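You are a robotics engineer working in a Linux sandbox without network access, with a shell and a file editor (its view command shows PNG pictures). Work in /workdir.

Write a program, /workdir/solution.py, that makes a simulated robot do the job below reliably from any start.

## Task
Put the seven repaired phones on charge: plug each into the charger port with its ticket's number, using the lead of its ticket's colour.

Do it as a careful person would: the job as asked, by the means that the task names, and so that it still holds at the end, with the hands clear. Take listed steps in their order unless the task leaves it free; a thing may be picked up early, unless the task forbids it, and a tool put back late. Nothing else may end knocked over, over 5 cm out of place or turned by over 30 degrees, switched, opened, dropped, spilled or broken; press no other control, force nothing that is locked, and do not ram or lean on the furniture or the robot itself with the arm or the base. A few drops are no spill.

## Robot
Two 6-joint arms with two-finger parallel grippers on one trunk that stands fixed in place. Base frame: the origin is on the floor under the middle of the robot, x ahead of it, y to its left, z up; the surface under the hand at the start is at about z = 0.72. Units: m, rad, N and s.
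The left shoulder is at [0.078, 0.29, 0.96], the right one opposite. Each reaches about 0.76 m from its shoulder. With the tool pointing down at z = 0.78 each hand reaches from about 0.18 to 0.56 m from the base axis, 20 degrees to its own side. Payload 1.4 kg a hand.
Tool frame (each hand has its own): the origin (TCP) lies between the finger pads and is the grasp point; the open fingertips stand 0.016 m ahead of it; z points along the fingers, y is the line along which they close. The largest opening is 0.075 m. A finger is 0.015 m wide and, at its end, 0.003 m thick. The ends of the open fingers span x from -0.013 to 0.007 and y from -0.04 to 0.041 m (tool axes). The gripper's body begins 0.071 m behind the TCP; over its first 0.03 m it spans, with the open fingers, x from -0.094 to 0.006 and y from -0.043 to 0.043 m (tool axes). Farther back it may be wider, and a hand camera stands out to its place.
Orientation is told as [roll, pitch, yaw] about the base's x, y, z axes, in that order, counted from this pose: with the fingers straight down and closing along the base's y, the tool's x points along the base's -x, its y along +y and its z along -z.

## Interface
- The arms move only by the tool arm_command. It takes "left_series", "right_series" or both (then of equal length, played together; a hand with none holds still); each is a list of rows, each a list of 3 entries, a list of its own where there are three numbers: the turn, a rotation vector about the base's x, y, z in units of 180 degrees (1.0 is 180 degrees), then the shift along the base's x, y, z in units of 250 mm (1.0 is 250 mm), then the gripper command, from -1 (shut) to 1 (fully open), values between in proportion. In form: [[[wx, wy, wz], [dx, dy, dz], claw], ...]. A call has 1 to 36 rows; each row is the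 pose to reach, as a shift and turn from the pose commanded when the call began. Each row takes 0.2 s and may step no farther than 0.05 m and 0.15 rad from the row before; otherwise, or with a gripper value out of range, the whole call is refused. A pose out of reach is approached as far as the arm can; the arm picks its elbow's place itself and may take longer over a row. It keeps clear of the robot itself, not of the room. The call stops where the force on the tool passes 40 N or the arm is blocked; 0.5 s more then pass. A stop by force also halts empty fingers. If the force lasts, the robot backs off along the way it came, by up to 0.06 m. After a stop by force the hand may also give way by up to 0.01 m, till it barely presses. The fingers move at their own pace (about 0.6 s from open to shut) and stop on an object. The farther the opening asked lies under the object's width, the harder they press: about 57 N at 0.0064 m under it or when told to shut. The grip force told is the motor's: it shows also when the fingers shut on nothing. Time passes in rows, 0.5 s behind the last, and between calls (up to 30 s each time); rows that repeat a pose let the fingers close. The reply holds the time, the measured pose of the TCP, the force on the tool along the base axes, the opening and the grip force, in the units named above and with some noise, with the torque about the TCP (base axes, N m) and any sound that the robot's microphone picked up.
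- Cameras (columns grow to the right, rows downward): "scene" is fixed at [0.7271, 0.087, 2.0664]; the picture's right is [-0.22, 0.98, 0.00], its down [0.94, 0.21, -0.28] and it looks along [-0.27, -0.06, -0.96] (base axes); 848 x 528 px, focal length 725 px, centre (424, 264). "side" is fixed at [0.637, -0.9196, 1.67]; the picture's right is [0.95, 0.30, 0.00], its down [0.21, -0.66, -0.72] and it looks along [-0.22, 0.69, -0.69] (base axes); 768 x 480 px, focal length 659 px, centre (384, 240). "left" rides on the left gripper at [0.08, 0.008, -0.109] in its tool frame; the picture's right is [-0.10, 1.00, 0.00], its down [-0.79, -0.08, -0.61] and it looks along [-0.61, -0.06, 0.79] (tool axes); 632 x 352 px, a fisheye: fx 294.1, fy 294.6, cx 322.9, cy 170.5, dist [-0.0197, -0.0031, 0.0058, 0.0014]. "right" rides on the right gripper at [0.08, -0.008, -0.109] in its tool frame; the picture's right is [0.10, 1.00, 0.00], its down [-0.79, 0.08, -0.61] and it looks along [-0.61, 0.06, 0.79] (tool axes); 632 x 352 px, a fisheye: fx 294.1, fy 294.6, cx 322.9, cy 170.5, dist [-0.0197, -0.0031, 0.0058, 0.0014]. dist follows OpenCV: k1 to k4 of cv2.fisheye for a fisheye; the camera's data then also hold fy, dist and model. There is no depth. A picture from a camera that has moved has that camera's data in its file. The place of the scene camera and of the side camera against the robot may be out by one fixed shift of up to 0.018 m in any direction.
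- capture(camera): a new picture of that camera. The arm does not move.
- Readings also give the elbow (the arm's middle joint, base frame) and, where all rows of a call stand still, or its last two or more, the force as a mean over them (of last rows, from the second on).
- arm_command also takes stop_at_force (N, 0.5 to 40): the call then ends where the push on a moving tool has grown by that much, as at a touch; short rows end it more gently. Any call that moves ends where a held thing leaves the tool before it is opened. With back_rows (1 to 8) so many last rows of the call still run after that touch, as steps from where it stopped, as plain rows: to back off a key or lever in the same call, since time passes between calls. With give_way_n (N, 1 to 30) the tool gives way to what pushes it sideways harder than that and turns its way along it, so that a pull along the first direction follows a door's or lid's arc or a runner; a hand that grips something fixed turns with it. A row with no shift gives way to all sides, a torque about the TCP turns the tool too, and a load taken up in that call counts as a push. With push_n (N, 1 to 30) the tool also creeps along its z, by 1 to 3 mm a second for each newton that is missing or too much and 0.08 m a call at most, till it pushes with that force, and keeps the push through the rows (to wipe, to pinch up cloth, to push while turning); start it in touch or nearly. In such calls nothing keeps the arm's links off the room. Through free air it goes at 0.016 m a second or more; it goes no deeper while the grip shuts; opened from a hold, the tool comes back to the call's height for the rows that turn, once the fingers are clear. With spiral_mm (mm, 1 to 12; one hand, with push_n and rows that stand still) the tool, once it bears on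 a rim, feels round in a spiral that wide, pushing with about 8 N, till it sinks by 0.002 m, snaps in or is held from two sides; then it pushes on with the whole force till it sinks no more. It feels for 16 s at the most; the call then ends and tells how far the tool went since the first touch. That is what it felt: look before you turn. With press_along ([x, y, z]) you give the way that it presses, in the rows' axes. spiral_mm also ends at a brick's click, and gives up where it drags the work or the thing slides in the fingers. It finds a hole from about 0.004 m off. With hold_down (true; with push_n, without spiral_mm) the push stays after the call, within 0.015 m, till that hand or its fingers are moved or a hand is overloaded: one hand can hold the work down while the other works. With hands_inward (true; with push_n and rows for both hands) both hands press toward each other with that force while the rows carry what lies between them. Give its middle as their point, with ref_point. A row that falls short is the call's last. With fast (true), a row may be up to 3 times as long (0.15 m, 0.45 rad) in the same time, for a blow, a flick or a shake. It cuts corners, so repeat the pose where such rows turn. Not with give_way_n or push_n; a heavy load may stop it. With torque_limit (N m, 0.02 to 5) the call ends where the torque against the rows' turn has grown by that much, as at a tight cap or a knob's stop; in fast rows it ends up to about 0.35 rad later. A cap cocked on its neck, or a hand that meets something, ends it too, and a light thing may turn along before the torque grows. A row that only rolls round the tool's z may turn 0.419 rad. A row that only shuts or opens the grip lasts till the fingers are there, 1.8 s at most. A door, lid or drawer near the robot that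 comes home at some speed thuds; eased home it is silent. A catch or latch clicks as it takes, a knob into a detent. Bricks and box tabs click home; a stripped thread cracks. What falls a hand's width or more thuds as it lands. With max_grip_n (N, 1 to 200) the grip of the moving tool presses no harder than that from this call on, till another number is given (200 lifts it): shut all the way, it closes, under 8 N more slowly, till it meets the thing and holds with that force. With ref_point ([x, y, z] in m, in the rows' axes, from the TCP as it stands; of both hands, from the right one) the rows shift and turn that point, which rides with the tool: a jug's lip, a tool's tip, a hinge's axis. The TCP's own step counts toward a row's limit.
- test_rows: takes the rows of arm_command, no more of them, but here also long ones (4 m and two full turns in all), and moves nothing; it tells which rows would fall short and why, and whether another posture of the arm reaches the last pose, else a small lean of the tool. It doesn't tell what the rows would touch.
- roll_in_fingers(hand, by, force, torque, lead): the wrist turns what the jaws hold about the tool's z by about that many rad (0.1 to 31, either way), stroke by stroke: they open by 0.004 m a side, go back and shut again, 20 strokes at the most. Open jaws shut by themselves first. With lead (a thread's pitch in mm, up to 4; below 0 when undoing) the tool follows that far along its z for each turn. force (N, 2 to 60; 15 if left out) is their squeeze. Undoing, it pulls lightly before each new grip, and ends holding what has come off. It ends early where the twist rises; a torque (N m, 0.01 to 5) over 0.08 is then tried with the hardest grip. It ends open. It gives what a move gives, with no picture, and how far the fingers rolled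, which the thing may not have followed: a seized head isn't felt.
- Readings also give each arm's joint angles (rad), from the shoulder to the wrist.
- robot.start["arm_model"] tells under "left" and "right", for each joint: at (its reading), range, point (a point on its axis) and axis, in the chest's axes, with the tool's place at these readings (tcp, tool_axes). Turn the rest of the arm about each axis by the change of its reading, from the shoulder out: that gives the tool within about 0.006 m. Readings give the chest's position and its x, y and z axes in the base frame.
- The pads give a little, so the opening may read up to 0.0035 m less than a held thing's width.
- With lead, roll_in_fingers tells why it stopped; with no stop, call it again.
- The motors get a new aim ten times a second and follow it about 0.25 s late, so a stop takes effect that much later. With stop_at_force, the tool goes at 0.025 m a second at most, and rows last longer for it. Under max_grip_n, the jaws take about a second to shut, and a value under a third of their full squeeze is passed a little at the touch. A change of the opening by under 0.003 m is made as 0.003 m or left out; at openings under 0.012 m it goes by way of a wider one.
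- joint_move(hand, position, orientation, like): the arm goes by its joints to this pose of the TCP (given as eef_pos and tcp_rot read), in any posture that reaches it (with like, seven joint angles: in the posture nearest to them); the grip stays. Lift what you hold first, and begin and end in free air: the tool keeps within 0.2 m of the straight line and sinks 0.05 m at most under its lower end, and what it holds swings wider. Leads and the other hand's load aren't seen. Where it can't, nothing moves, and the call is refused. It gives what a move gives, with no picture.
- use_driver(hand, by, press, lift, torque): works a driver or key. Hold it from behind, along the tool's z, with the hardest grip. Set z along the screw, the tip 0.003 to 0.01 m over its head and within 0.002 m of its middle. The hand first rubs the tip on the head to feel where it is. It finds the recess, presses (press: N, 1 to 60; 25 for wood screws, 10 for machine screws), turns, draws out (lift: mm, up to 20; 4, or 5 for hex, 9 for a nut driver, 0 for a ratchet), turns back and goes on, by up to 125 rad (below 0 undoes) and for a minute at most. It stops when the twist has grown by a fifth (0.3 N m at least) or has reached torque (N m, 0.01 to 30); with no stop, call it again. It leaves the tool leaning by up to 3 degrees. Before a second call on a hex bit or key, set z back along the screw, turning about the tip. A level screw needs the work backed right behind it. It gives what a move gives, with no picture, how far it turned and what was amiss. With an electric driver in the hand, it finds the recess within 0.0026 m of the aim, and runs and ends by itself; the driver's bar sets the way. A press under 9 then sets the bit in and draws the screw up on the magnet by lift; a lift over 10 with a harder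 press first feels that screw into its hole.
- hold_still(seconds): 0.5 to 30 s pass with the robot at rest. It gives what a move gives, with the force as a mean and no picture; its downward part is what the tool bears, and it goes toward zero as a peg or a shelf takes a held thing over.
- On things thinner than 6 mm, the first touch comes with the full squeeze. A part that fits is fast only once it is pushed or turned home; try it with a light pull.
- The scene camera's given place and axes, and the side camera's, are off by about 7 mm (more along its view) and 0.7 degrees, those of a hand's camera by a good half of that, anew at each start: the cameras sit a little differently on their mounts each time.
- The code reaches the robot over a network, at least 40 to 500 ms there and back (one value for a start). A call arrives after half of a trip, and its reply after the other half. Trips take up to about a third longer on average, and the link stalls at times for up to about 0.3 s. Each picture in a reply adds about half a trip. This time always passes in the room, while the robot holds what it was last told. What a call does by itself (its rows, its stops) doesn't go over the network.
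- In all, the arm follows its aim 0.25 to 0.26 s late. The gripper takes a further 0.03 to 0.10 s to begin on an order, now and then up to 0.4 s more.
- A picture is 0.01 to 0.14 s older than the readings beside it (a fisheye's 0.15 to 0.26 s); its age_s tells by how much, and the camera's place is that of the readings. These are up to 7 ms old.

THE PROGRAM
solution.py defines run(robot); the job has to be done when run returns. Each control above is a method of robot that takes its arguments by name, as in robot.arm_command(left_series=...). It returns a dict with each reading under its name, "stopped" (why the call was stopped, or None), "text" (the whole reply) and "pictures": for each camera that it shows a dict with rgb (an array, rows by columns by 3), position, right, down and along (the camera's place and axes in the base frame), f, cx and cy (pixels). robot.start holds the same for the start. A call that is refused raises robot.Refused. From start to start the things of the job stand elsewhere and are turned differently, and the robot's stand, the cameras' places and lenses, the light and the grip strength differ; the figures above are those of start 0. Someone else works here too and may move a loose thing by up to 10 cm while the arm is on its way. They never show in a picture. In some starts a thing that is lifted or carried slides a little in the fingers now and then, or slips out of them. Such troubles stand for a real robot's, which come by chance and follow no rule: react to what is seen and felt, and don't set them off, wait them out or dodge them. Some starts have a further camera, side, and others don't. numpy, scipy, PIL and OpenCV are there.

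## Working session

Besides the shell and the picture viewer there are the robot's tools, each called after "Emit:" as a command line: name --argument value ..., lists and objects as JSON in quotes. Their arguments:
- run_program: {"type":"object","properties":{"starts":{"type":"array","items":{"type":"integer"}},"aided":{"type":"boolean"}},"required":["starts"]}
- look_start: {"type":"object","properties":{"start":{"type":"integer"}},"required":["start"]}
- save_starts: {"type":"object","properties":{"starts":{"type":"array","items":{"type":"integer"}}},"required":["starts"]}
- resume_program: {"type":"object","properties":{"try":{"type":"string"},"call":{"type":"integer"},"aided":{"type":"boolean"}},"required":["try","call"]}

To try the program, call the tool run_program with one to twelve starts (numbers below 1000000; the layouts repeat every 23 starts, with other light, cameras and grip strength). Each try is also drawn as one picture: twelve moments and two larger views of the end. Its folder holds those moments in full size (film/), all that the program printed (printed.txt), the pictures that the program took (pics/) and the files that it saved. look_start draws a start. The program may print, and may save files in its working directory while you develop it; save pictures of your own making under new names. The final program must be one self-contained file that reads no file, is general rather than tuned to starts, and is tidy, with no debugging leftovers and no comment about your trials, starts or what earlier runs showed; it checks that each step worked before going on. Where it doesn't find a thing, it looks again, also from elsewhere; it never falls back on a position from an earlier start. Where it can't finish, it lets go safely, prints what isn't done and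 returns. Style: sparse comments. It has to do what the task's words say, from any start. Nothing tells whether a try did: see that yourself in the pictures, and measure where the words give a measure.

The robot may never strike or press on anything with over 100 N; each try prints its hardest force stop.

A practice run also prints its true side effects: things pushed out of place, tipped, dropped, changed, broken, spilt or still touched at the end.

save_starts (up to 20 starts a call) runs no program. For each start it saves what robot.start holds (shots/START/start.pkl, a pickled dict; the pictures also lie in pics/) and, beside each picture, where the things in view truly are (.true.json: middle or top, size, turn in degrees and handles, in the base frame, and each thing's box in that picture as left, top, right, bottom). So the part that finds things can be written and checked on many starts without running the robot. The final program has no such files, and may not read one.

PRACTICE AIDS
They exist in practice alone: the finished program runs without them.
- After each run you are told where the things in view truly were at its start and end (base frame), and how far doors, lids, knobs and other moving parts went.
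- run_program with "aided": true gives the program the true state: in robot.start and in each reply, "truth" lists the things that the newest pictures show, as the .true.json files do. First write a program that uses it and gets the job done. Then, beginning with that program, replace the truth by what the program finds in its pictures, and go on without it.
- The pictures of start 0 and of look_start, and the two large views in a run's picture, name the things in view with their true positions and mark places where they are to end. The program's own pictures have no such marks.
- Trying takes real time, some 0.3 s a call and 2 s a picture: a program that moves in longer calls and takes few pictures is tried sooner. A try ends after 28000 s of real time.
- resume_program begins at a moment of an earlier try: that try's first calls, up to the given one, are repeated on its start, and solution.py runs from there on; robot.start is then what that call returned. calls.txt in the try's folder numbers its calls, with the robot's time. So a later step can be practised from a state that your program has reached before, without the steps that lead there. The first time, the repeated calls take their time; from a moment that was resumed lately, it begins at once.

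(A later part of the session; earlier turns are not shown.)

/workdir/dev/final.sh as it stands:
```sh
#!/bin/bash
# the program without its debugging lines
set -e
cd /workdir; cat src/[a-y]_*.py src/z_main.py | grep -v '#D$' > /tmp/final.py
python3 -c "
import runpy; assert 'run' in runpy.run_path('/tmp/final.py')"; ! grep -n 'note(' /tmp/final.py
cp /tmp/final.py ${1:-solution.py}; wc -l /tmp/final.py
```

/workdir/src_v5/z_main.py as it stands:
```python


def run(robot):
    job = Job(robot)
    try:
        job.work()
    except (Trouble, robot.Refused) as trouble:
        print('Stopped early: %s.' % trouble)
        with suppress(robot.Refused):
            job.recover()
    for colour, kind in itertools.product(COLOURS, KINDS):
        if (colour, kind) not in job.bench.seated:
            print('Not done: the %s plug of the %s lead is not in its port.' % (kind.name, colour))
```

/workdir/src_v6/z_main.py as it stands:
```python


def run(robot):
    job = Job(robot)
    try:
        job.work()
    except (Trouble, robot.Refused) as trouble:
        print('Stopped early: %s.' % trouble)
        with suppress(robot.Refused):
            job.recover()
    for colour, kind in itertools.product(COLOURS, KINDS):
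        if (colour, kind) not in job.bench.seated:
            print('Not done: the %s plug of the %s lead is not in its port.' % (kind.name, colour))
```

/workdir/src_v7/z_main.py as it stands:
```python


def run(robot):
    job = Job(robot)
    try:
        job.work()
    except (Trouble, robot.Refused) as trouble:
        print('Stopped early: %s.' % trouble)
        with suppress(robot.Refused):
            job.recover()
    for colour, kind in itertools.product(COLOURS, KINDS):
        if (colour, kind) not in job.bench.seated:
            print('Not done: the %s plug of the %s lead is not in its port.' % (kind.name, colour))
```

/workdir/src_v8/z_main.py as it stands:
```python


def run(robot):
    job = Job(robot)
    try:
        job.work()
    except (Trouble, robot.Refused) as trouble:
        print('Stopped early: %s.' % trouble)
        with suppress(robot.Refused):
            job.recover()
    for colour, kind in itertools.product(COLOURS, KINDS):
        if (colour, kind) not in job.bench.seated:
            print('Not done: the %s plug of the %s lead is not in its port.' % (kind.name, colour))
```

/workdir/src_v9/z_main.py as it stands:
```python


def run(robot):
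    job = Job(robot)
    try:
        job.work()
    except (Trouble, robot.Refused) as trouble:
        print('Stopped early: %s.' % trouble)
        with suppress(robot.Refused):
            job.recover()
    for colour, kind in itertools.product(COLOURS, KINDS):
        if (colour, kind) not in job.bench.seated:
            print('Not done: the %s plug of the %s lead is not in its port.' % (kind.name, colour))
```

```bash
cd /workdir && cp -r src src_v10 && dev/final.sh /tmp/final_check.py && sed -n 1,330p /tmp/final_check.py
```

```text
1941 /tmp/final.py
"""Puts the seven repaired phones on charge.

All planning is done in the rack's frame: origin on the table under the middle of the
charger's face, x into the rack, y to the left, z up. The hand cameras find their own
pose in that frame from the rack's edges, so the arms' reading errors drop out.
"""
import itertools
from collections import Counter, defaultdict, namedtuple
from contextlib import suppress

import cv2
import numpy as np
from scipy.optimize import least_squares, linear_sum_assignment
from scipy.spatial.transform import Rotation

MM = 0.001
X, Y, Z = np.eye(3)
SIDES = {'left': 1, 'right': -1}
TABLE_HEIGHT = 0.72
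inv = np.linalg.inv
norm = np.linalg.norm


# ---------------------------------------------------------------- geometry

def turn(vector):
    return Rotation.from_rotvec(vector).as_matrix()


def rotvec(matrix):
    return Rotation.from_matrix(matrix).as_rotvec()


def frame(position=(0, 0, 0), axes=np.eye(3)):
    pose = np.eye(4)
    pose[:3, :3], pose[:3, 3] = axes, position
    return pose


def flat(x, y, z, yaw=0.0):
    return frame((x, y, z), turn(Z * yaw))


def apply(pose, points):
    return np.asarray(points, float) @ pose[:3, :3].T + pose[:3, 3]


def nudged(pose, step):
    """The pose turned about its own origin by step[:3] and shifted by step[3:]."""
    return frame(pose[:3, 3] + step[3:], turn(step[:3]) @ pose[:3, :3])


def shifted(pose, shift):
    return frame(pose[:3, 3] + shift, pose[:3, :3])


def gap(goal, pose):
    return np.r_[rotvec(goal[:3, :3] @ pose[:3, :3].T), goal[:3, 3] - pose[:3, 3]]


def heading(pose):
    return np.arctan2(pose[1, 0], pose[0, 0])


def squared(axes):
    u, _, v = np.linalg.svd(np.array(axes, float))
    return u @ v


def ramp(value, low, high):
    return np.clip((value - low) / (high - low), 0, 1)


def sample(image, uv):
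    grid = uv.astype(np.float32).reshape(len(uv), -1, 2)
    values = cv2.remap(image, grid[..., 0], grid[..., 1], cv2.INTER_LINEAR)
    return values.reshape(uv.shape[:-1] + image.shape[2:])


def grown(mask, pixels):
    kernel = cv2.getStructuringElement(cv2.MORPH_ELLIPSE, (2 * pixels + 1,) * 2)
    return cv2.dilate(mask.astype(np.uint8), kernel) > 0


class Lens:
    def __init__(self, picture):
        self.focal = np.array([picture['f'], picture['fy']])
        self.centre = np.array([picture['cx'], picture['cy']])
        self.terms = np.r_[picture['dist'][::-1], 1.0]
        rows, columns = np.indices(picture['rgb'].shape[:2])
        m = (np.dstack([columns, rows]) - self.centre) / self.focal
        radius = norm(m, axis=2) + 1e-9
        angle = radius
        for _ in range(6):
            angle = radius / np.polyval(self.terms, angle ** 2)
        self.rays = np.dstack([m * (np.sin(angle) / radius)[..., None], np.cos(angle)])
        self.rim = radius > 1.04
        self.rim[[0, 1, -2, -1]] = self.rim[:, [0, 1, -2, -1]] = True

    def project(self, pose, points):
        q = (points - pose[:3, 3]) @ pose[:3, :3]
        radius = np.hypot(q[..., 0], q[..., 1]) + 1e-12
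        angle = np.arctan2(radius, q[..., 2])
        scale = angle * np.polyval(self.terms, angle ** 2) / radius
        return q[..., :2] * scale[..., None] * self.focal + self.centre


# ---------------------------------------------------------------- edge fitting

Edges = namedtuple('Edges', 'points along bright part')


def edges_of(lines):
    """Sample points on lines given as (from, to, bright side, count, part)."""
    rows = []
    for a, b, bright, count, part in lines:
        a, b = np.array(a, float), np.array(b, float)
        rows += [(a + (b - a) * (k + 1) / (count + 1), (b - a) / norm(b - a), bright, part)
                 for k in range(count)]
    return Edges(*map(np.array, zip(*rows)))


def rectangle(middle, u, v, sign, counts, part):
    lines = []
    for s in (1, -1):
        lines.append((middle + s * v - u, middle + s * v + u, -s * sign * v / norm(v), counts[0], part))
        lines.append((middle + s * u - v, middle + s * u + v, -s * sign * u / norm(u), counts[1], part))
    return lines


def edge_normals(lens, pose, edges):
    uv = lens.project(pose, edges.points)
    along = lens.project(pose, edges.points + 1e-4 * edges.along) - uv
    bright = lens.project(pose, edges.points + 1e-4 * edges.bright) - uv
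    normal = along[:, ::-1] * [-1, 1] / norm(along, axis=1, keepdims=True)
    return uv, normal * np.sign((normal * bright).sum(1))[:, None]


def edge_offsets(grey, uv, normal, reach):
    """How far along each normal the picture's edge lies, and how clear it is."""
    steps = np.arange(-reach - 1, reach + 1.01, 0.5)
    profile = sample(grey, uv[:, None] + steps[None, :, None] * normal[:, None])
    rise, steps, i = profile[:, 4:] - profile[:, :-4], steps[2:-2], np.arange(len(uv))
    k = np.argmax((rise * np.exp(-0.5 * (steps / reach) ** 2))[:, 1:-1], 1) + 1
    for _ in range(2):
        k = np.clip(k + (rise[i, k + 1] > rise[i, k]) - (rise[i, k - 1] > rise[i, k]), 1, len(steps) - 2)
    a, b, c = rise[i, k - 1], rise[i, k], rise[i, k + 1]
    offset = steps[k] + 0.25 * (a - c) / np.minimum(a - 2 * b + c, -1e-6)
    return offset.clip(-reach, reach), ramp(b / (profile[i, k + 2] + 25), 0.08, 0.38) * (b >= a) * (b >= c)


EdgeFit = namedtuple('EdgeFit', 'pose information matched share')


def fit_edges(lens, grey, pose, edges, spread, reaches=(7, 5, 4, 3, 2, 2), guess=None):
    """The camera pose near `pose` at which the model's edges lie on the picture's."""
    step = np.zeros(6) if guess is None else gap(guess, pose)
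    prior = np.diag(np.repeat(spread, 3) ** -2.0)
    if len(edges.points) < 10:
        return EdgeFit(pose, prior, 0, 0.0)
    for reach in reaches:
        uv, normal = edge_normals(lens, nudged(pose, step), edges)
        offset, clear = edge_offsets(grey, uv, normal, reach)
        slope = np.array([((lens.project(nudged(pose, step + d), edges.points) - uv) * normal).sum(1)
                          for d in 1e-5 * np.eye(6)]).T / 1e-5
        change = np.zeros(6)
        for _ in range(6):
            weight = clear / (1 + ((offset - slope @ change) * 4 / reach) ** 2) ** 2
            information = slope.T @ (slope * weight[:, None]) + prior
            change = np.linalg.solve(information, slope.T @ (weight * offset) - prior @ step)
        step = step + change
    matched = (clear > 0.2) & (abs(offset - slope @ change) < 0.8)
    return EdgeFit(nudged(pose, step), information, matched.sum(), matched.mean())


def grey_of(rgb):
    return cv2.GaussianBlur(rgb.max(2).astype(np.float32), (0, 0), 0.6)


# ---------------------------------------------------------------- fingers

FINGER_BACK = MM * np.array([(5.45, 2.86, 13.9), (5.7, 7.6, -13.7), (6.0, 20.45, -45)])
FINGER_FRONT = MM * np.array([(-5.7, 0, 13.9), (-22, 0.3, -5), (-52, 2.45, -38)])
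FINGER_TIP = MM * np.array([5.45, 0, 13.9])


def finger_edges(opening):
    lines = []
    for s in (1, -1):
        back, front, tip = [(p + Y * opening / 2) * [1, s, 1] for p in (FINGER_BACK, FINGER_FRONT, FINGER_TIP)]
        lines += [(back[k], back[k + 1], s * Y, 7, 'back') for k in (0, 1)]
        lines += [(front[k], front[k + 1], -s * Y, 7, 'front') for k in (0, 1)]
        lines.append((tip + s * Y * MM, back[0] - s * Y * MM, Z, 3, 'tip'))
    return edges_of(lines)


def finger_mask(lens, mount, opening):
    mask = np.zeros(lens.rim.shape, np.uint8)
    root = MM * np.array([(6, 25, -55), (6, 26, -70), (6, 0, -70), (-60, 2, -60), (-30, 25, -60)])
    ends = (np.vstack([FINGER_TIP, FINGER_BACK[:2], FINGER_FRONT[:2]]),
            np.vstack([FINGER_BACK[1:], FINGER_FRONT[1:], root]))
    for s, corners in itertools.product((1, -1), ends):
        uv = lens.project(mount, (corners + Y * opening / 2) * [1, s, 1])
        cv2.fillConvexPoly(mask, cv2.convexHull((uv * 16).astype(np.int32)), 1, shift=4)
    top = lens.project(mount, MM * np.array([0, 0, -62.0]))
    mask[int(top[1]):, 110:530] = 1
    return (mask > 0) | lens.rim


# ---------------------------------------------------------------- rack

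CHARGER = MM * np.array([(0, -107.3, 20.1), (148.6, 107.3, 58.3)])
BASE_FRONT, BASE_ENDS = 14.1 * MM, (-0.3655, 0.4475)
PHONE_Y = [0.157 + 0.08165 * k for k in (3, 2, 1, 0)] + [-0.157 - 0.08165 * k for k in (0, 1, 2)]
TICKET_X, TICKET_Z, TICKET_HALF = 48.1 * MM, 31.45 * MM, (31.5 * MM, 25.4 * MM)
PORT_HALF, SOCKET_HALF = (6.75 * MM, 2.87 * MM), (4.3 * MM, 1.2 * MM)


def charger_port(number):
    return MM * np.array([0, (4 - number) * 28.0, 31.3])


def phone_port(slot):
    return np.array([-0.8 * MM, PHONE_Y[slot], 25.1 * MM])


def ticket_pose(slot, skew):
    return flat(TICKET_X, PHONE_Y[slot], TICKET_Z, skew)


def rack_edges(skews):
    (x0, _, z0), (x1, y, z1) = CHARGER
    lines = [((x0, -y, z0), (x0, y, z0), Z, 24, 'charger'), ((x1, -y, z1), (x1, y, z1), -X, 12, 'charger'),
             ((BASE_FRONT, BASE_ENDS[0], 0), (BASE_FRONT, BASE_ENDS[1], 0), -X, 60, 'base')]
    for s in (1, -1):
        lines += [((x0, s * y, z0), (x0, s * y, z1), -s * Y, 5, 'flank'),
                  ((x0, s * y, z1), (x1, s * y, z1), -s * Y, 8, 'flank')]
    for k, skew in enumerate(skews):
        u, v, _, middle = ticket_pose(k, skew)[:3].T
        lines += rectangle(middle, u * TICKET_HALF[0], v * TICKET_HALF[1], 1, (6, 6), 'ticket %d' % k)
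        lines += rectangle(charger_port(k + 1), Y * PORT_HALF[0], Z * PORT_HALF[1], -1, (3, 1), 'port')
        lines += rectangle(phone_port(k), Y * SOCKET_HALF[0], Z * SOCKET_HALF[1], -1, (3, 1), 'socket')
    return edges_of(lines)


def behind_charger(eye, points):
    ray = eye - points
    a, b = (CHARGER[0] + 0.5 * MM - points) / ray, (CHARGER[1] - 0.5 * MM - points) / ray
    enter, leave = np.minimum(a, b).max(-1), np.maximum(a, b).min(-1)
    return (enter < leave) & (leave > 0)


def in_sight(edges, lens, pose, hidden):
    eye, points, part = pose[:3, 3], edges.points, edges.part
    ray = eye - points
    face_size = -ray[:, 0] / (ray ** 2).sum(1)
    seen = sample((~hidden).astype(np.float32), lens.project(pose, points)) > 0.99
    seen &= ~behind_charger(eye, points)
    seen &= (part != 'flank') | (ray[:, 1] * points[:, 1] < 0)
    seen &= (part != 'base') | (ray[:, 2] * BASE_FRONT < -ray[:, 0] * 0.017)
    seen &= ((part != 'socket') | (face_size > 3.3)) & ((part != 'port') | (face_size > 1.7))
    return Edges(*(column[seen] for column in edges))


def best_aim(lens, grey, pose, edges, hidden, reach):
    """The turn of the camera, up to `reach` pixels, that best lays the edges on the picture."""
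    if len(edges.points) < 10:
        return pose
    uv, normal = edge_normals(lens, pose, edges)
    soft = cv2.GaussianBlur(np.log(grey + 25), (0, 0), 2)
    slope = np.dstack([cv2.Sobel(soft, -1, 1, 0), cv2.Sobel(soft, -1, 0, 1)]) / 8
    slope *= (~hidden / (norm(slope, axis=2) + 0.05))[..., None]
    angles = np.arange(-reach, reach + 1, 2) / lens.focal[0]
    turns = np.array(list(itertools.product(angles, angles, angles[::2])))
    flow = np.array([lens.project(pose @ frame(axes=turn(d)), edges.points) - uv for d in 1e-4 * np.eye(3)]) / 1e-4
    score = (sample(slope, uv + np.einsum('tk,knd->tnd', turns, flow)) * normal).sum((1, 2))
    return pose @ frame(axes=turn(turns[score.argmax()]))


def track_rack(lens, grey, pose, edges, hidden, spread, reach):
    guess = best_aim(lens, grey, pose, in_sight(edges, lens, pose, hidden), hidden, reach) if reach else pose
    return fit_edges(lens, grey, pose, in_sight(edges, lens, guess, hidden), spread, guess=guess)


def find_rack(lens, grey, pose, edges, hidden):
    """Searches the whole table for the rack's pattern of light and dark; `pose` is in the base frame."""
    cell, corner = 0.008, np.array([-0.06, -0.42, 0])
    x, y = np.meshgrid(np.arange(corner[0], 0.17, cell), np.arange(corner[1], 0.5, cell), indexing='ij')
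    pattern = np.zeros(x.shape, np.float32)
    pattern[(x < -0.02) | (y < BASE_ENDS[0] - 0.015) | (y > BASE_ENDS[1] + 0.015)] = 0.5
    pattern[(x > 0) & (x < 0.14) & (y > BASE_ENDS[0]) & (y < BASE_ENDS[1]) & (abs(y) > 0.14)] = -1
    pattern[(x > 0.01) & (x < 0.15) & (abs(y) < 0.09)] = 1
    for middle in PHONE_Y:
        pattern[(abs(x - TICKET_X) < TICKET_HALF[0]) & (abs(y - middle) < TICKET_HALF[1])] = 1
    light = np.log(grey + 8)
    level = np.percentile(light[:150][~hidden[:150]], [8, 60]).mean()
    light = cv2.GaussianBlur((np.tanh(4 * (light - level)) * ~hidden).astype(np.float32), (0, 0), 1.5)
    x, y = np.meshgrid(np.arange(0.2, 0.95, cell), np.arange(-0.85, 0.85, cell), indexing='ij')
    grid, tilts, found = np.dstack([x, y, np.full(x.shape, TICKET_Z)]), np.radians([-6, -3, 0, 3, 6]), []
    for yaw, roll, pitch in itertools.product(np.radians(np.arange(-20, 21, 4)), tilts, tilts):
        camera = inv(flat(0, 0, TABLE_HEIGHT, yaw)) @ nudged(pose, np.r_[roll, pitch, 0, 0, 0, 0])
        match = cv2.matchTemplate(sample(light, lens.project(camera, grid)), pattern, cv2.TM_CCORR)
        at = np.unravel_index(match.argmax(), match.shape)
        found.append((match[at], shifted(camera, corner - grid[at] * [1, 1, 0])))
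    fits = []
    for _, camera in sorted(found, key=lambda item: -item[0])[:4]:
        for reach in (10, 0):
            fit = track_rack(lens, grey, camera, edges, hidden, (0.06, 0.03), reach)
            camera = fit.pose
        fits.append(fit)
    return max(fits, key=lambda fit: fit.matched)


# ---------------------------------------------------------------- leads in a picture

HUES = {'green': -2.6, 'yellow': -1.53, 'orange': -0.75, 'red': 0.0, 'purple': 1.18, 'blue': 2.03}
LEAST_SATURATION, LEAST_WHEN_BRIGHT = np.array([[0.3, 0.42, 0.42, 0.42, 0.42, 0.42], [0.3, 0.22, 0.22, 0.3, 0.42, 0.42]])
COLOURS = list(HUES) + ['white']
TABLE_ZONE = ((-0.34, 0.008), (-0.48, 0.56))

Kind = namedtuple('Kind', 'name length width height shell')
WIDE = Kind('wide', 25 * MM, 15.5 * MM, 7.6 * MM, 10 * MM)
NARROW = Kind('narrow', 22 * MM, 11.5 * MM, 6.4 * MM, 6.5 * MM)
KINDS = (WIDE, NARROW)
CABLE = Kind('cable', 17 * MM, 3.8 * MM, 3.8 * MM, 0)
SLEEVE = (9 * MM, 3.6 * MM, 2.6 * MM)

Plug = namedtuple('Plug', 'colour kind pose misfit seen')
Strand = namedtuple('Strand', 'kind pose distance')
```

```bash
cd /workdir && cat src/c_view.py
```

```text
# ---------------------------------------------------------------- leads in a picture

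HUES = {'green': -2.6, 'yellow': -1.53, 'orange': -0.75, 'red': 0.0, 'purple': 1.18, 'blue': 2.03}
LEAST_SATURATION, LEAST_WHEN_BRIGHT = np.array([[0.3, 0.42, 0.42, 0.42, 0.42, 0.42], [0.3, 0.22, 0.22, 0.3, 0.42, 0.42]])
COLOURS = list(HUES) + ['white']
TABLE_ZONE = ((-0.34, 0.008), (-0.48, 0.56))

Kind = namedtuple('Kind', 'name length width height shell')
WIDE = Kind('wide', 25 * MM, 15.5 * MM, 7.6 * MM, 10 * MM)
NARROW = Kind('narrow', 22 * MM, 11.5 * MM, 6.4 * MM, 6.5 * MM)
KINDS = (WIDE, NARROW)
CABLE = Kind('cable', 17 * MM, 3.8 * MM, 3.8 * MM, 0)
SLEEVE = (9 * MM, 3.6 * MM, 2.6 * MM)

Plug = namedtuple('Plug', 'colour kind pose misfit seen')
Strand = namedtuple('Strand', 'kind pose distance')


def hue_of(tone):
    """Nearest hue and saturation of colours that are given relative to the table's."""
    hue = np.arctan2(tone[..., 2] - tone[..., 1], tone[..., 0] - tone[..., 1])
    nearest = np.cos(hue[..., None] - np.array(list(HUES.values()), np.float32)).argmax(-1)
    return nearest, np.ptp(tone, axis=-1) / (tone.max(-1) + 0.05)


def tone_of(rgb, table):
    """Colours relative to the table's, with the red and green put back that overexposed yellow and orange have lost."""
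    red, green, blue = cv2.split(rgb.astype(np.float32))
    burnt = ramp(green, 244, 252) * ramp(green / table[..., 1] - blue / table[..., 2], 0.02, 0.08)
    green = np.maximum(green, 1.8 * burnt * blue)
    full = blue + (green - blue) * np.where(green - blue > 0.73 * (red - blue), 1.2, 2.0)
    return np.dstack([red + ramp(red, 238, 250) * np.maximum(full - red, 0), green, blue]) / table


def plug_solids(kind):
    """Corners of a plug's body, top face, sleeve and metal shell; the origin is the body's middle."""
    box = np.array(list(itertools.product((1, -1), repeat=3))) / 2
    ring = np.array([(0, np.cos(a), np.sin(a)) for a in np.arange(8) * np.pi / 4])
    body, end = box * kind[1:4], X * kind.length / 2
    sleeve = np.vstack([ring * SLEEVE[1] - end, ring * SLEEVE[2] - end - X * SLEEVE[0]])
    shell = box * [kind.shell, 0.72 * kind.width, 0.5 * kind.height] + end + X * kind.shell / 2
    return body, body[::2], sleeve, shell


def outside(corners, pixels):
    """Signed distance of pixels from the convex outline of the corners."""
    hull = corners[cv2.convexHull(corners.astype(np.float32), returnPoints=False)[:, 0]]
    side = np.roll(hull, -1, 0) - hull
    normal = side[:, ::-1] * [1, -1] / (norm(side, axis=1, keepdims=True) + 1e-9)
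    return (pixels @ normal.T - (hull * normal).sum(1)).max(1)


class View:
    """A hand camera's picture, with the camera's pose in the rack's frame."""

    def __init__(self, lens, rgb, pose, fingers):
        self.lens, self.rgb, self.pose, self.fingers = lens, rgb, pose, fingers
        rays = lens.rays @ pose[:3, :3].T
        ground = pose[:3, 3] - rays * (pose[2, 3] / np.minimum(rays[..., 2:], -1e-3))
        self.open = ~grown(fingers, 1)
        self.below_ports = ground[..., 0] * pose[2, 3] < 0.018 * (ground[..., 0] - pose[0, 3])
        self.table = self.open.copy()
        for axis, (low, high) in enumerate(TABLE_ZONE):
            self.table &= (ground[..., axis] > low) & (ground[..., axis] < high)
        middle = self.table & (ground[..., 0] > -0.24) & (ground[..., 1] > -0.4) & (ground[..., 1] < 0.48)
        self.tone = self.relative_to_table(rgb, middle if middle.sum() > 500 else ~fingers)
        nearest, saturation = hue_of(self.tone)
        lit = ramp(self.tone.max(2) * (1 + self.table), 0.2, 0.35)
        coloured = saturation * lit > np.where(self.tone.max(2) > 1.2, LEAST_WHEN_BRIGHT[nearest], LEAST_SATURATION[nearest])
        strong = grown(coloured, 2)
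        tint = np.maximum(ramp(saturation, 0.04, 0.65) * lit * strong, 0.9 * ~grown(~coloured, 1))
        self.share = {colour: (tint * (nearest == k)).astype(np.float32) for k, colour in enumerate(HUES)}
        red, green, blue = cv2.split(self.tone)
        pale = ramp((blue - red) / (blue + 0.05), 0.03, 0.15) * ramp(blue / (green + 0.01), 0.9, 0.98) * ~strong
        self.pale = np.maximum(pale * ramp(blue, 0.28, 0.42), ramp(0.85 - red, 0, 0.15) * self.table * ~strong)
        self.shade = ramp(0.5 - self.tone.max(2), 0, 0.15)
        self.share['white'] = (pale * ramp(blue, 0.4, 0.8) + ramp(blue, 1.15, 1.75) * ~strong) / 2
        self.leads = sum(self.share.values())

    def relative_to_table(self, rgb, where):
        usual = np.median(rgb[where], 0)
        plain = self.table & (abs(np.log((rgb + 1.0) / usual)).max(2) < 0.35)
        small = np.where(plain[..., None], rgb, usual).astype(np.uint8)[::4, ::4]
        local = cv2.resize(cv2.medianBlur(np.ascontiguousarray(small), 19).astype(np.float32), rgb.shape[1::-1])
        return tone_of(rgb, cv2.GaussianBlur(local, (0, 0), 8) + 1)

    def project(self, points):
        return self.lens.project(self.pose, points)

    def at(self, image, points):
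        return sample(image.astype(np.float32, copy=False), self.project(points))

    def fit_plug(self, colour, kind, guess, moves=((X * MM, Y * MM), (Z / 20,)), close=False):
        """Lays a plug's outline on the picture; other leads and the fingers may hide part of it.

        A plug close to the hand may be off the table, and in the hand's shadow."""
        solids, levels, image = plug_solids(kind), (1, 0, 1), self.share[colour]
        known = (self.open if close else self.table) * (1 - ramp(self.leads - image, 0.2, 0.6))
        if colour == 'white' and close:
            image, known = self.pale, known * self.below_ports
        elif colour == 'white':
            levels = (0.55, 1, 0.9)
        if close:
            known = known * np.maximum(image, 1 - 0.85 * self.shade)
        steps = np.array([np.r_[0, 0, 0, d] for d in moves[0]] + [np.r_[w, 0, 0, 0] for w in moves[1]])
        state = np.zeros(len(steps))
        outline = lambda v, solid: self.project(apply(nudged(guess, v @ steps), solid))
        for margin in (4 * MM, 2.5 * MM):
            box = outline(state, solids[0] + np.sign(solids[0]) * [margin, margin, margin / 3])
            region = cv2.fillConvexPoly(np.zeros(known.shape, np.uint8), cv2.convexHull(box.round().astype(np.int32)), 1)
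            rows, columns = np.nonzero(region * known)
            if len(rows) < 40:
                return Plug(colour, kind, guess, 9.0, 0.0)
            pixels, weight, share = np.c_[columns, rows], known[rows, columns], image[rows, columns]

            def cover(v):
                inside = lambda solid: 0.5 - 0.5 * np.tanh(outside(outline(v, solid), pixels))
                gain = lambda part, rest: (weight * part) @ rest / ((weight * part) @ part + 1e-6)
                model = np.max([level * inside(solid) for solid, level in zip(solids, levels) if level], 0)
                shell = inside(solids[3]) * (1 - inside(solids[0])) if colour == 'white' else 0 * model
                model = model * np.clip(gain(model, share), 0.7, 1.05)
                return model + shell * (np.clip(gain(shell, share - model), 0, 1) if close else 0.25)

            state = least_squares(lambda v: np.r_[weight * (cover(v) - share), 0.05 * v], state,
                                  max_nfev=12, xtol=0.01, ftol=1e-3).x
        model, body = cover(state), outline(state, solids[0])
        misfit = weight @ (model - share) ** 2 / (weight @ model ** 2 + 1)
        seen = weight[outside(body, pixels) < 0].sum() / cv2.contourArea(cv2.convexHull(body.astype(np.float32)))
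        return Plug(colour, kind, nudged(guess, state @ steps), misfit, min(seen, 1.0))

    def plugs(self, colour):
        """Fits of both kinds at every spot where a plug of this colour may lie on the table."""
        cell, zone = 1.5 * MM, TABLE_ZONE
        x, y = np.meshgrid(np.arange(*zone[0], cell), np.arange(*zone[1], cell), indexing='ij')
        own = ramp(self.share[colour], 0.1, 0.6) * self.table
        layers = [self.at(own, np.dstack([x, y, 0 * x + z * MM])) for z in (1.2, 3.5, 5.8)]
        solid, low = np.min(layers, 0), layers[1]
        blobs = cv2.GaussianBlur(solid, (0, 0), 3.5 * MM / cell)
        peaks = np.argwhere((blobs > 0.5) & (blobs == cv2.dilate(blobs, np.ones((11, 11)))))
        alone = blobs - cv2.GaussianBlur(solid, (0, 0), 14 * MM / cell)
        inner = np.array(list(itertools.product((-8, -4, 0, 4, 8), (-4, 0, 4))))
        outer = np.array([(a, b) for a in (-8, -3, 3, 8) for b in (-10.5, 10.5)] + [(16, -4), (16, 0), (16, 4)]
                         + [(-17, 7), (-17, -7)])
        tail = np.array([(-15, 0), (-18, 0), (-21, 0), (-24, 0)])
        beside_tail = np.array([(a, b) for a in (-20, -23) for b in (-5.5, 5.5)])
        yaws = np.arange(36) * np.pi / 18
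        spin = np.array([turn(Z * a)[:2, :2] for a in yaws]) * MM / cell
        shifts = np.array(list(itertools.product(range(-4, 5, 2), repeat=2)))
        found = []
        for peak in sorted(peaks, key=lambda p: -alone[tuple(p)])[:12]:
            def mean(image, points):
                cells = peak + shifts[:, None, None] + np.einsum('yab,nb->yna', spin, points)
                return sample(image, cells[..., ::-1]).mean(-1)

            score = mean(solid, inner) - mean(solid, outer) + 0.5 * mean(low, tail)
            s, a = np.unravel_index((score + 0.08 * np.cos(yaws)).argmax(), score.shape)
            spot = np.array(zone)[:, 0] + (peak + shifts[s]) * cell
            mere_light = colour == 'white' and (mean(low, tail) - mean(low, beside_tail))[s, a] < 0.4
            if score[s, a] > 0.6 and not mere_light and all(norm(spot - fits[0].pose[:2, 3]) > 0.012 for fits in found):
                found.append([self.fit_plug(colour, kind, flat(*spot, kind.height / 2, yaws[a])) for kind in KINDS])
        return found

    def strands(self, colour, point):
        """Where this lead lies bare enough for the fingers, by the distance along it from a point.

        Each strand heads along the lead toward that point."""
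        span = np.arange(-150, 151)
        points = np.dstack([*np.meshgrid(point[0] + span * MM, point[1] + span * MM, indexing='ij'),
                            np.full((len(span),) * 2, 2 * MM)])
        own = self.at(ramp(self.share[colour], 0.1, 0.5) * self.table, points)
        busy = self.at(np.maximum(ramp(self.leads, 0.25, 0.6), ~self.table), points)
        foreign = self.at(ramp(self.leads - self.share[colour], 0.25, 0.6), points)
        u, v = np.mgrid[-15:16, -15:16]
        yaws, line, score = np.arange(18) * np.pi / 18, [], []
        mean = lambda image, patch: cv2.filter2D(image, -1, patch / patch.sum())
        for yaw in yaws:
            along, across = abs(u * np.cos(yaw) + v * np.sin(yaw)), abs(v * np.cos(yaw) - u * np.sin(yaw))
            between, under = (along < 9) & (across < 6), (along < 9) & (across > 5) & (across < 12)
            line.append(mean(own, (along < 8) & (across < 1.2)) - 1.5 * mean(foreign, between))
            score.append(line[-1] - 4 * mean(busy, under) - 4 * mean(foreign, between))
        score = np.array(score)
        trace = grown(np.max(line, 0) > 0.35, 5)
        if not trace.any():
            return []
        apart = np.where(trace, np.hypot(*np.meshgrid(span, span)), np.inf)
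        distance, reached = np.full(trace.shape, np.inf), apart == apart.min()
        for step in range(0, 300, 2):
            distance[reached] = np.minimum(distance[reached], apart.min() + step)
            reached = grown(reached, 2) & trace
        distance = np.where(np.isinf(distance), 300 + apart, distance)
        best = score.max(0)
        strands = []
        for cell in np.argwhere((best > 0.6) & (best >= cv2.dilate(best, np.ones((5, 5)))))[:, :, None]:
            yaw = yaws[score[:, cell[0, 0], cell[1, 0]].argmax()]
            ends = (cell + np.outer([np.cos(yaw), np.sin(yaw)], [5, -5])).round().astype(int).clip(0, len(span) - 1)
            yaw += np.pi * np.less(*distance[tuple(ends)][::-1])
            strands.append(Strand(CABLE, flat(*points[tuple(cell[:, 0])], yaw), distance[tuple(cell[:, 0])] * MM))
        return sorted(strands, key=lambda strand: strand.distance)

    def find_port(self, port, kind):
        """The port's place, put right sideways by where its dark mouth shows."""
        a, b = PORT_HALF if kind is WIDE else SOCKET_HALF
        y, z = (grid.ravel() for grid in np.mgrid[-a - MM:a + MM:30j, -b - MM:b + MM:14j])
        shifts = MM * np.mgrid[-3:3.1:0.5, -3:3.1:0.2, 0:1].reshape(3, -1).T
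        points = port + shifts[:, None] + np.c_[0 * y, y, z]
        weight = self.at(self.open, points) + 1e-6
        seen, model = (values - np.average(values + 0 * weight, 1, weight)[:, None] for values in (
            np.log(self.at(self.rgb.max(2), points) + 10), np.tanh(np.maximum(abs(y) - a, abs(z) - b) * 3 / MM)))
        dot = lambda u, v: (weight * u * v).sum(1)
        likeness = dot(seen, model) / np.sqrt(dot(seen, seen) * dot(model, model) + 1e-9) * (weight.mean(1) > 0.55)
        note('port', shifts[likeness.argmax()], likeness.max())  #D
        return port + Y * shifts[likeness.argmax()] * (likeness.max() > 0.85)

    def crossed(self, plug):
        """The area in square mm that leads, its own too, cover close around a plug's front and ahead of it."""
        kind, half = plug.kind, plug.kind.width / 2 + 5.6 * MM
        x, y = np.mgrid[7 * MM - kind.length / 2:tip_of(kind)[0] + 6 * MM:MM, -half:half:MM]
        points = apply(plug.pose, np.c_[x.ravel(), y.ravel(), 0 * x.ravel()])
        pixels = self.project(points)
        bare = np.all([outside(self.project(apply(plug.pose, solid)), pixels) > 3 for solid in plug_solids(kind)], 0)
        return (self.at(ramp(self.leads, 0.25, 0.6) * self.below_ports, points) * bare).sum()

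    def overlooks(self, points):
        ray = self.pose[:3, 3] - points
        return (ray[..., 2] > 0.55 * norm(ray, axis=-1)) & (self.at(self.table, points) > 0.5)

    def cable(self, colour, points):
        """Whether this lead shows at points of the table. Broad patches of glare don't count as the white one."""
        own = (ramp(self.share[colour], 0.2, 0.6) * self.table).astype(np.float32)
        if colour == 'white':
            own = cv2.morphologyEx(own, cv2.MORPH_TOPHAT, np.ones((9, 9)))
        return (self.at(own, points) > 0.5) & self.overlooks(points)

    def cover(self, points, colour):
        """How much this lead, the other leads and the fingers each cover points of the table."""
        layers = ramp(self.share[colour], 0.25, 0.6), ramp(self.leads - self.share[colour], 0.25, 0.6)
        return [self.at(layer * self.open, points) for layer in layers] + [1 - self.at(self.open, points)]


def runs_into(strand, plug):
    """Whether a strand lies shortly behind this plug and heads for its sleeve."""
    way = (apply(plug.pose, -X * plug.kind.length / 2) - strand.pose[:3, 3]) * [1, 1, 0]
    return 0.012 < norm(way) < 0.085 and min(way @ plug.pose[:3, 0], way @ strand.pose[:3, 0]) > 0.9 * norm(way)


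def trace(colour, views):
    """The points of the table that longer stretches of this lead cover, as most of the views agree."""
    x, y = np.mgrid[-0.3:0:2 * MM, -0.48:0.56:2 * MM]
    points = np.dstack([x, y, 0 * x + 2 * MM])
    votes = sum(grown(view.cable(colour, points), 1) - 0.45 * view.overlooks(points) for view in views)
    _, labels, boxes, _ = cv2.connectedComponentsWithStats(grown(votes > 0.3, 2).astype(np.uint8))
    long = (norm(boxes[:, 2:4], axis=1) > 30) & (np.bincount(labels[votes > 0.3], minlength=len(boxes)) > 60)
    return points[(votes > 0.3) & long[labels], :2]


# ---------------------------------------------------------------- tickets

GLYPHS = """
....###.... ...####.... ...#####... ......###.. ..#######.. ....###.... .#########.
..#####.... ..#######.. ..#######.. .....####.. .########.. ...######.. .#########.
.######.... .###..###.. .###..###.. ....#####.. .###....... ..###.###.. ......####.
..#.###.... .###...###. ..#....###. ....#####.. .###....... .###....... ......###..
....###.... .......##.. .......##.. ...##.###.. .###.###... .###....... ......###..
....###.... ......###.. ....#####.. ..###.###.. .########.. .#######... .....###...
....###.... .....###... ....####... ..##..###.. .#########. .########.. .....###...
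....###.... ....####... ....#####.. .##...###.. ..#....###. .###...###. ....###....
....###.... ...###..... .......###. .##...###.. .......###. .###...###. ....###....
....###.... ..###...... .##....###. ########### .......###. .###...###. ...###.....
....###.... ..###...... .###..####. ......####. .###...###. .###...##.. ...###.....
.#########. .#########. .########.. ......###.. ..#######.. ..#######.. ...###.....
.#########. .#########. ..######... .......##.. ..######... ...#####... ...###.....
"""
DIGITS = np.array([[[c == '#' for c in word] for word in line.split()]
                   for line in GLYPHS.strip().splitlines()], float).swapaxes(0, 1)

PAPER_HUES = {'red': 4, 'orange': 30, 'yellow': 54, 'green': 132, 'blue': 217, 'purple': 276}

Ticket = namedtuple('Ticket', 'colour number skew clarity')


def read_ticket(view, slot):
    """Colour, number and skew of one ticket, or None where it can't be made out."""
    pose = ticket_pose(slot, 0)
    edges = edges_of(rectangle(pose[:3, 3], X * TICKET_HALF[0], Y * TICKET_HALF[1], 1, (8, 8), 'ticket'))
    hidden = view.at(grown(view.fingers, 2), edges.points) > 0
    if hidden.any() or behind_charger(view.pose[:3, 3], edges.points).any():
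        return None
    uv, normal = edge_normals(view.lens, view.pose, edges)
    offset, clear = edge_offsets(grey_of(view.rgb), uv, normal, 3)
    moves = (np.cross(Z, edges.points - pose[:3, 3]), X, Y, edges.bright)
    slope = np.array([((view.project(edges.points + 1e-4 * m) - uv) * normal).sum(1) / 1e-4 for m in moves]).T
    skew = np.linalg.lstsq(slope * clear[:, None], offset * clear, rcond=None)[0][0]
    x, y = np.meshgrid(np.arange(13, -26, -1) * MM, np.arange(19, -20, -1) * MM, indexing='ij')
    patch = view.at(view.rgb, apply(ticket_pose(slot, skew), np.dstack([x, y, 0 * x])))
    paper = np.median(patch[:, [0, -1]], (0, 1))
    ink = norm(patch - paper, axis=2)[:, 3:-3].reshape(13, 3, 11, 3).mean((1, 3))
    likeness = np.array([np.corrcoef(ink.ravel(), digit.ravel())[0, 1] for digit in DIGITS])
    second, best = np.sort(likeness)[-2:]
    if not (best > 0.7 and best - second > 0.05):
        return None
    hue, saturation, _ = cv2.cvtColor(paper[None, None], cv2.COLOR_RGB2HSV).ravel()
    colour = max(PAPER_HUES, key=lambda name: np.cos(np.radians(hue - PAPER_HUES[name])))
    return Ticket(colour if saturation > 0.2 else 'white', likeness.argmax() + 1, skew, best)
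```

```bash
cd /workdir && cat src/d_arm.py src/z_main.py
```

```text
# ---------------------------------------------------------------- arms

JOINTS = [0, 1, 3, 4, 5, 6]
STIFFNESS = np.array([80, 80, 80, 10, 10, 10.0])
DOWN = np.diag([-1.0, 1.0, -1.0])
FULL_OPENING = 0.075
LIGHT, GENTLE, FIRM = 3, 15, 200
BODY_FRONT, BODY_TOP = 0.199, 0.895
RANGES = {'left': (-0.26, 0.47), 'right': (-0.45, 0.30)}


class Trouble(Exception):
    """A step that didn't work and may be tried again."""


def hand(x, y, z, yaw=0.0, lean=25):
    """A tool pose with the fingers leaning forward by `lean` degrees."""
    return frame((x, y, z), turn(Z * yaw) @ turn(-Y * np.radians(lean)) @ DOWN)


def camera_pose(picture):
    return frame(picture['position'], squared(np.transpose([picture[k] for k in ('right', 'down', 'along')])))


class Chain:
    def __init__(self, model, chest):
        self.home, self.limits, points, axes = (np.array(model[k])[JOINTS] for k in ('at', 'range', 'point', 'axis'))
        self.points, self.axes = points + chest, axes / norm(axes, axis=1, keepdims=True)
        self.tool = frame(np.add(model['tcp'], chest), squared(model['tool_axes']).T)

    def forward(self, joints):
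        pose, axes, points = np.eye(4), [], []
        for axis, point, spin in zip(self.axes, self.points, turn(self.axes * (joints - self.home)[:, None])):
            axes.append(pose[:3, :3] @ axis)
            points.append(apply(pose, point))
            pose = pose @ frame(point - spin @ point, spin)
        pose = pose @ self.tool
        return pose, np.c_[axes, np.cross(axes, pose[:3, 3] - points)].T

    def room(self, joints):
        return min((joints - self.limits[:, 0]).min(), (self.limits[:, 1] - joints).min(), joints[2] - 0.35)

    def inverse(self, goal, joints=None):
        joints = self.home if joints is None else joints
        for _ in range(25):
            pose, jacobian = self.forward(joints)
            error = gap(goal, pose)
            if abs(error).max() < 2e-5:
                break
            step = np.linalg.solve(jacobian.T @ jacobian + 1e-5 * np.eye(6), jacobian.T @ error)
            joints = joints + step * min(1, 0.4 / abs(step).max())
        return joints, norm(error)


class Calibration:
    """Kalman filter for the rack's place and for each arm's joint offsets."""

    def __init__(self):
        self.state = np.zeros(28)
        self.variance = np.diag(np.r_[0.3, 0.3, 0.004, 0.3, ([0.03] * 6 + [0.004] * 3 + [0.002] * 3) * 2] ** 2)
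        self.state[0] = 0.5

    def parts(self, side, state=None):
        state = self.state if state is None else state
        own = state[4:16] if side == 'left' else state[16:]
        return flat(state[0], state[1], TABLE_HEIGHT + state[2], state[3]), own[:6], nudged(np.eye(4), own[6:])

    @property
    def rack(self):
        return self.parts('left')[0]

    def tool(self, arm, state=None):
        rack, offsets, wrist = self.parts(arm.side, state)
        return inv(rack) @ arm.chain.forward(arm.joints + offsets)[0] @ arm.model_error @ wrist

    def update(self, arm, fit):
        noise = inv(fit.information) + np.diag(np.repeat([0.004, 0.0015], 3) ** 2)
        state = self.state
        for _ in range(3):
            camera = self.tool(arm, state) @ arm.mount
            slope = np.array([gap(self.tool(arm, state + d) @ arm.mount, camera) for d in 1e-5 * np.eye(28)]).T / 1e-5
            gain = self.variance @ slope.T @ inv(slope @ self.variance @ slope.T + noise)
            state = self.state + gain @ (gap(fit.pose, camera) + slope @ (state - self.state))
        self.state, self.variance = state, self.variance - gain @ slope @ self.variance


class Arm:
    def __init__(self, robot, side, calibration):
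        self.robot, self.side, self.calibration, self.range = robot, side, calibration, RANGES[side]
        self.chain = Chain(robot.start['arm_model'][side], np.array(robot.start['chest position']))
        self.read(robot.start)
        picture = robot.start['pictures'][side]
        self.lens = Lens(picture)
        self.given_mount = self.mount = inv(self.reading) @ camera_pose(picture)
        self.backdrop = grey_of(picture['rgb'])
        self.commanded, self.correction = self.reading, np.zeros(6)
        self.claw, self.squeeze, self.held, self.overreach, self.popped = 1.0, FIRM, None, 1 * MM, False

    def read(self, reply):
        value = lambda name: np.array(reply[self.side + '_' + name])
        self.reading = frame(value('eef_pos'), Rotation.from_euler('xyz', value('tcp_rot')).as_matrix() @ DOWN)
        self.force = value('ft_force')  #D
        self.joints, self.opening = value('joint angles')[JOINTS], float(value('gripper_width'))

    @property
    def model_error(self):
        return inv(self.chain.forward(self.joints)[0]) @ self.reading

    @property
    def pose(self):
        """Where the tool truly is, in the rack's frame."""
        return nudged(self.calibration.tool(self), self.correction)

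    def solve(self, goal):
        """The joint angles for a pose, and how far in rad they stay from their ends; below 0 if it's out of reach."""
        rack, offsets, wrist = self.calibration.parts(self.side)
        joints, miss = self.chain.inverse(rack @ nudged(goal, -self.correction) @ inv(self.model_error @ wrist))
        return joints - offsets, -1.0 if miss > 1e-3 else self.chain.room(joints - offsets)

    def body_gap(self, goal, joints):
        """How far the hand, as it stands or as its joints read, stays ahead of the robot's body."""
        poses = self.calibration.rack @ goal, self.chain.forward(joints)[0] @ self.model_error
        x, _, z = np.vstack([apply(pose, [self.mount[:3, 3], (0.03, 0, 0.02)]) for pose in poses]).T
        return np.where(z < BODY_TOP, x - BODY_FRONT, np.inf).min()

    def can_reach(self, goal):
        """Whether the joints allow the pose, clear of the robot's body and of the other, parked hand."""
        joints, room = self.solve(goal)
        inward = SIDES[self.side] * (goal[1, 3] - self.range[self.side == 'right'])
        return inward > 0 and room > 0.05 and self.body_gap(goal, joints) > 0

    def aim_for(self, goal, force=None, at=None):
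        """The aim under which the soft joints bring the tool to `goal` while it pushes with `force`."""
        joints, room = self.solve(goal)
        if room < -0.1:
            raise Trouble('the %s arm cannot reach there' % self.side)
        if force is not None:
            axes = self.calibration.rack[:3, :3]
            load = np.r_[axes @ np.cross(goal[:3, :3] @ at, force), axes @ force]
            joints = joints + self.chain.forward(joints)[1].T @ load / STIFFNESS
        return joints

    def play(self, aims, stride=0.03, rest=2, ease=1):
        """Goes through joint angles, smoothed over `ease` rows; tells whether it was stopped, and what was heard."""
        error, forward = self.model_error, lambda joints: self.chain.forward(joints)[0]
        path = [self.chain.inverse(self.commanded @ inv(error), self.joints)[0]]
        for aim in aims:
            probes = [forward(joints) for joints in np.linspace(path[-1], aim, 5)]
            longest = max(max(norm(step[3:]) / stride, norm(step[:3]) / 0.12) for step in map(gap, probes[1:], probes))
            path += list(np.linspace(path[-1], aim, int(4 * longest) + 2)[1:])
        path = path[:1] * (ease - 1) + path[1:] + path[-1:] * (rest + ease - 1)
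        path, heard = [forward(np.mean(path[k:k + ease], 0)) @ error for k in range(len(path) - ease + 1)], ''
        while path:
            steps = [gap(pose, self.commanded) for pose in path[:36]]
            rows = [[list(step[:3] / np.pi), list(step[3:] / 0.25), self.claw] for step in steps]
            reply = self.robot.arm_command(**{self.side + '_series': rows}, max_grip_n=self.squeeze)
            self.read(reply)
            heard += ' '.join(line for line in reply['text'].splitlines() if line.startswith('heard'))
            self.popped |= 'pop' in heard
            if 'heard' in reply['text']: note(*[line for line in reply['text'].splitlines() if line.startswith('heard')])  #D
            if reply['stopped'] or 'out of reach' in reply['text']:
                self.commanded = self.reading
                note('STOP', self.side, str(reply['stopped'])[:150], [line[:160] for line in reply['text'].splitlines() if 'reach' in line])  #D
                return True, heard
            self.commanded, path = path[:36][-1], path[36:]
        return False, heard

    def move(self, *goals, **pace):
        stopped, _ = self.play([self.aim_for(goal) for goal in goals], **pace)
        if stopped:
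            raise Trouble('the %s arm was stopped on its way' % self.side)
        self.commanded = nudged(self.commanded, 0.5 * gap(self.reading, self.commanded))

    def touch_down(self, goal):
        self.play([self.aim_for(shifted(goal, Z * height * MM)) for height in (12, 8, 5.5, 3.5, 1.7, 0)], stride=0.006)

    def set_jaws(self, opening):
        self.claw = float(np.clip(2 * opening / FULL_OPENING - 1, -1, 1))

    def work_jaws(self, opening, squeeze=GENTLE):
        self.set_jaws(opening)
        self.squeeze = FIRM if opening else squeeze
        self.play([], rest=10 if self.squeeze == LIGHT else 5)

    def holds_flat(self, kind):
        return -1.2 * MM < self.opening - kind.width < 0.3 * MM

    def picture(self):
        picture = self.robot.capture(camera=self.side)['pictures'][self.side]
        self.reading = camera_pose(picture) @ inv(self.given_mount)
        if self.opening > FULL_OPENING - MM:
            self.backdrop = np.maximum(self.backdrop, grey_of(picture['rgb']))
        return picture['rgb']

    def find_mount(self):
        """Places the camera on the hand by the open fingers, which stay dark in every picture."""
        fit = fit_edges(self.lens, self.backdrop, self.given_mount, finger_edges(FULL_OPENING), (0.005, 0.004),
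                        (22, 16, 12, 8, 5, 4, 3, 2, 2))
        note('mount', self.side, fit.share, gap(fit.pose, self.given_mount) * 1e3)  #D
        if fit.share > 0.6:
            self.mount = fit.pose



def run(robot):
    job = Job(robot)
    try:
        job.work()
    except (Trouble, robot.Refused) as trouble:
        print('Stopped early: %s.' % trouble)
        with suppress(robot.Refused):
            job.recover()
    for colour, kind in itertools.product(COLOURS, KINDS):
        if (colour, kind) not in job.bench.seated:
            print('Not done: the %s plug of the %s lead is not in its port.' % (kind.name, colour))
```

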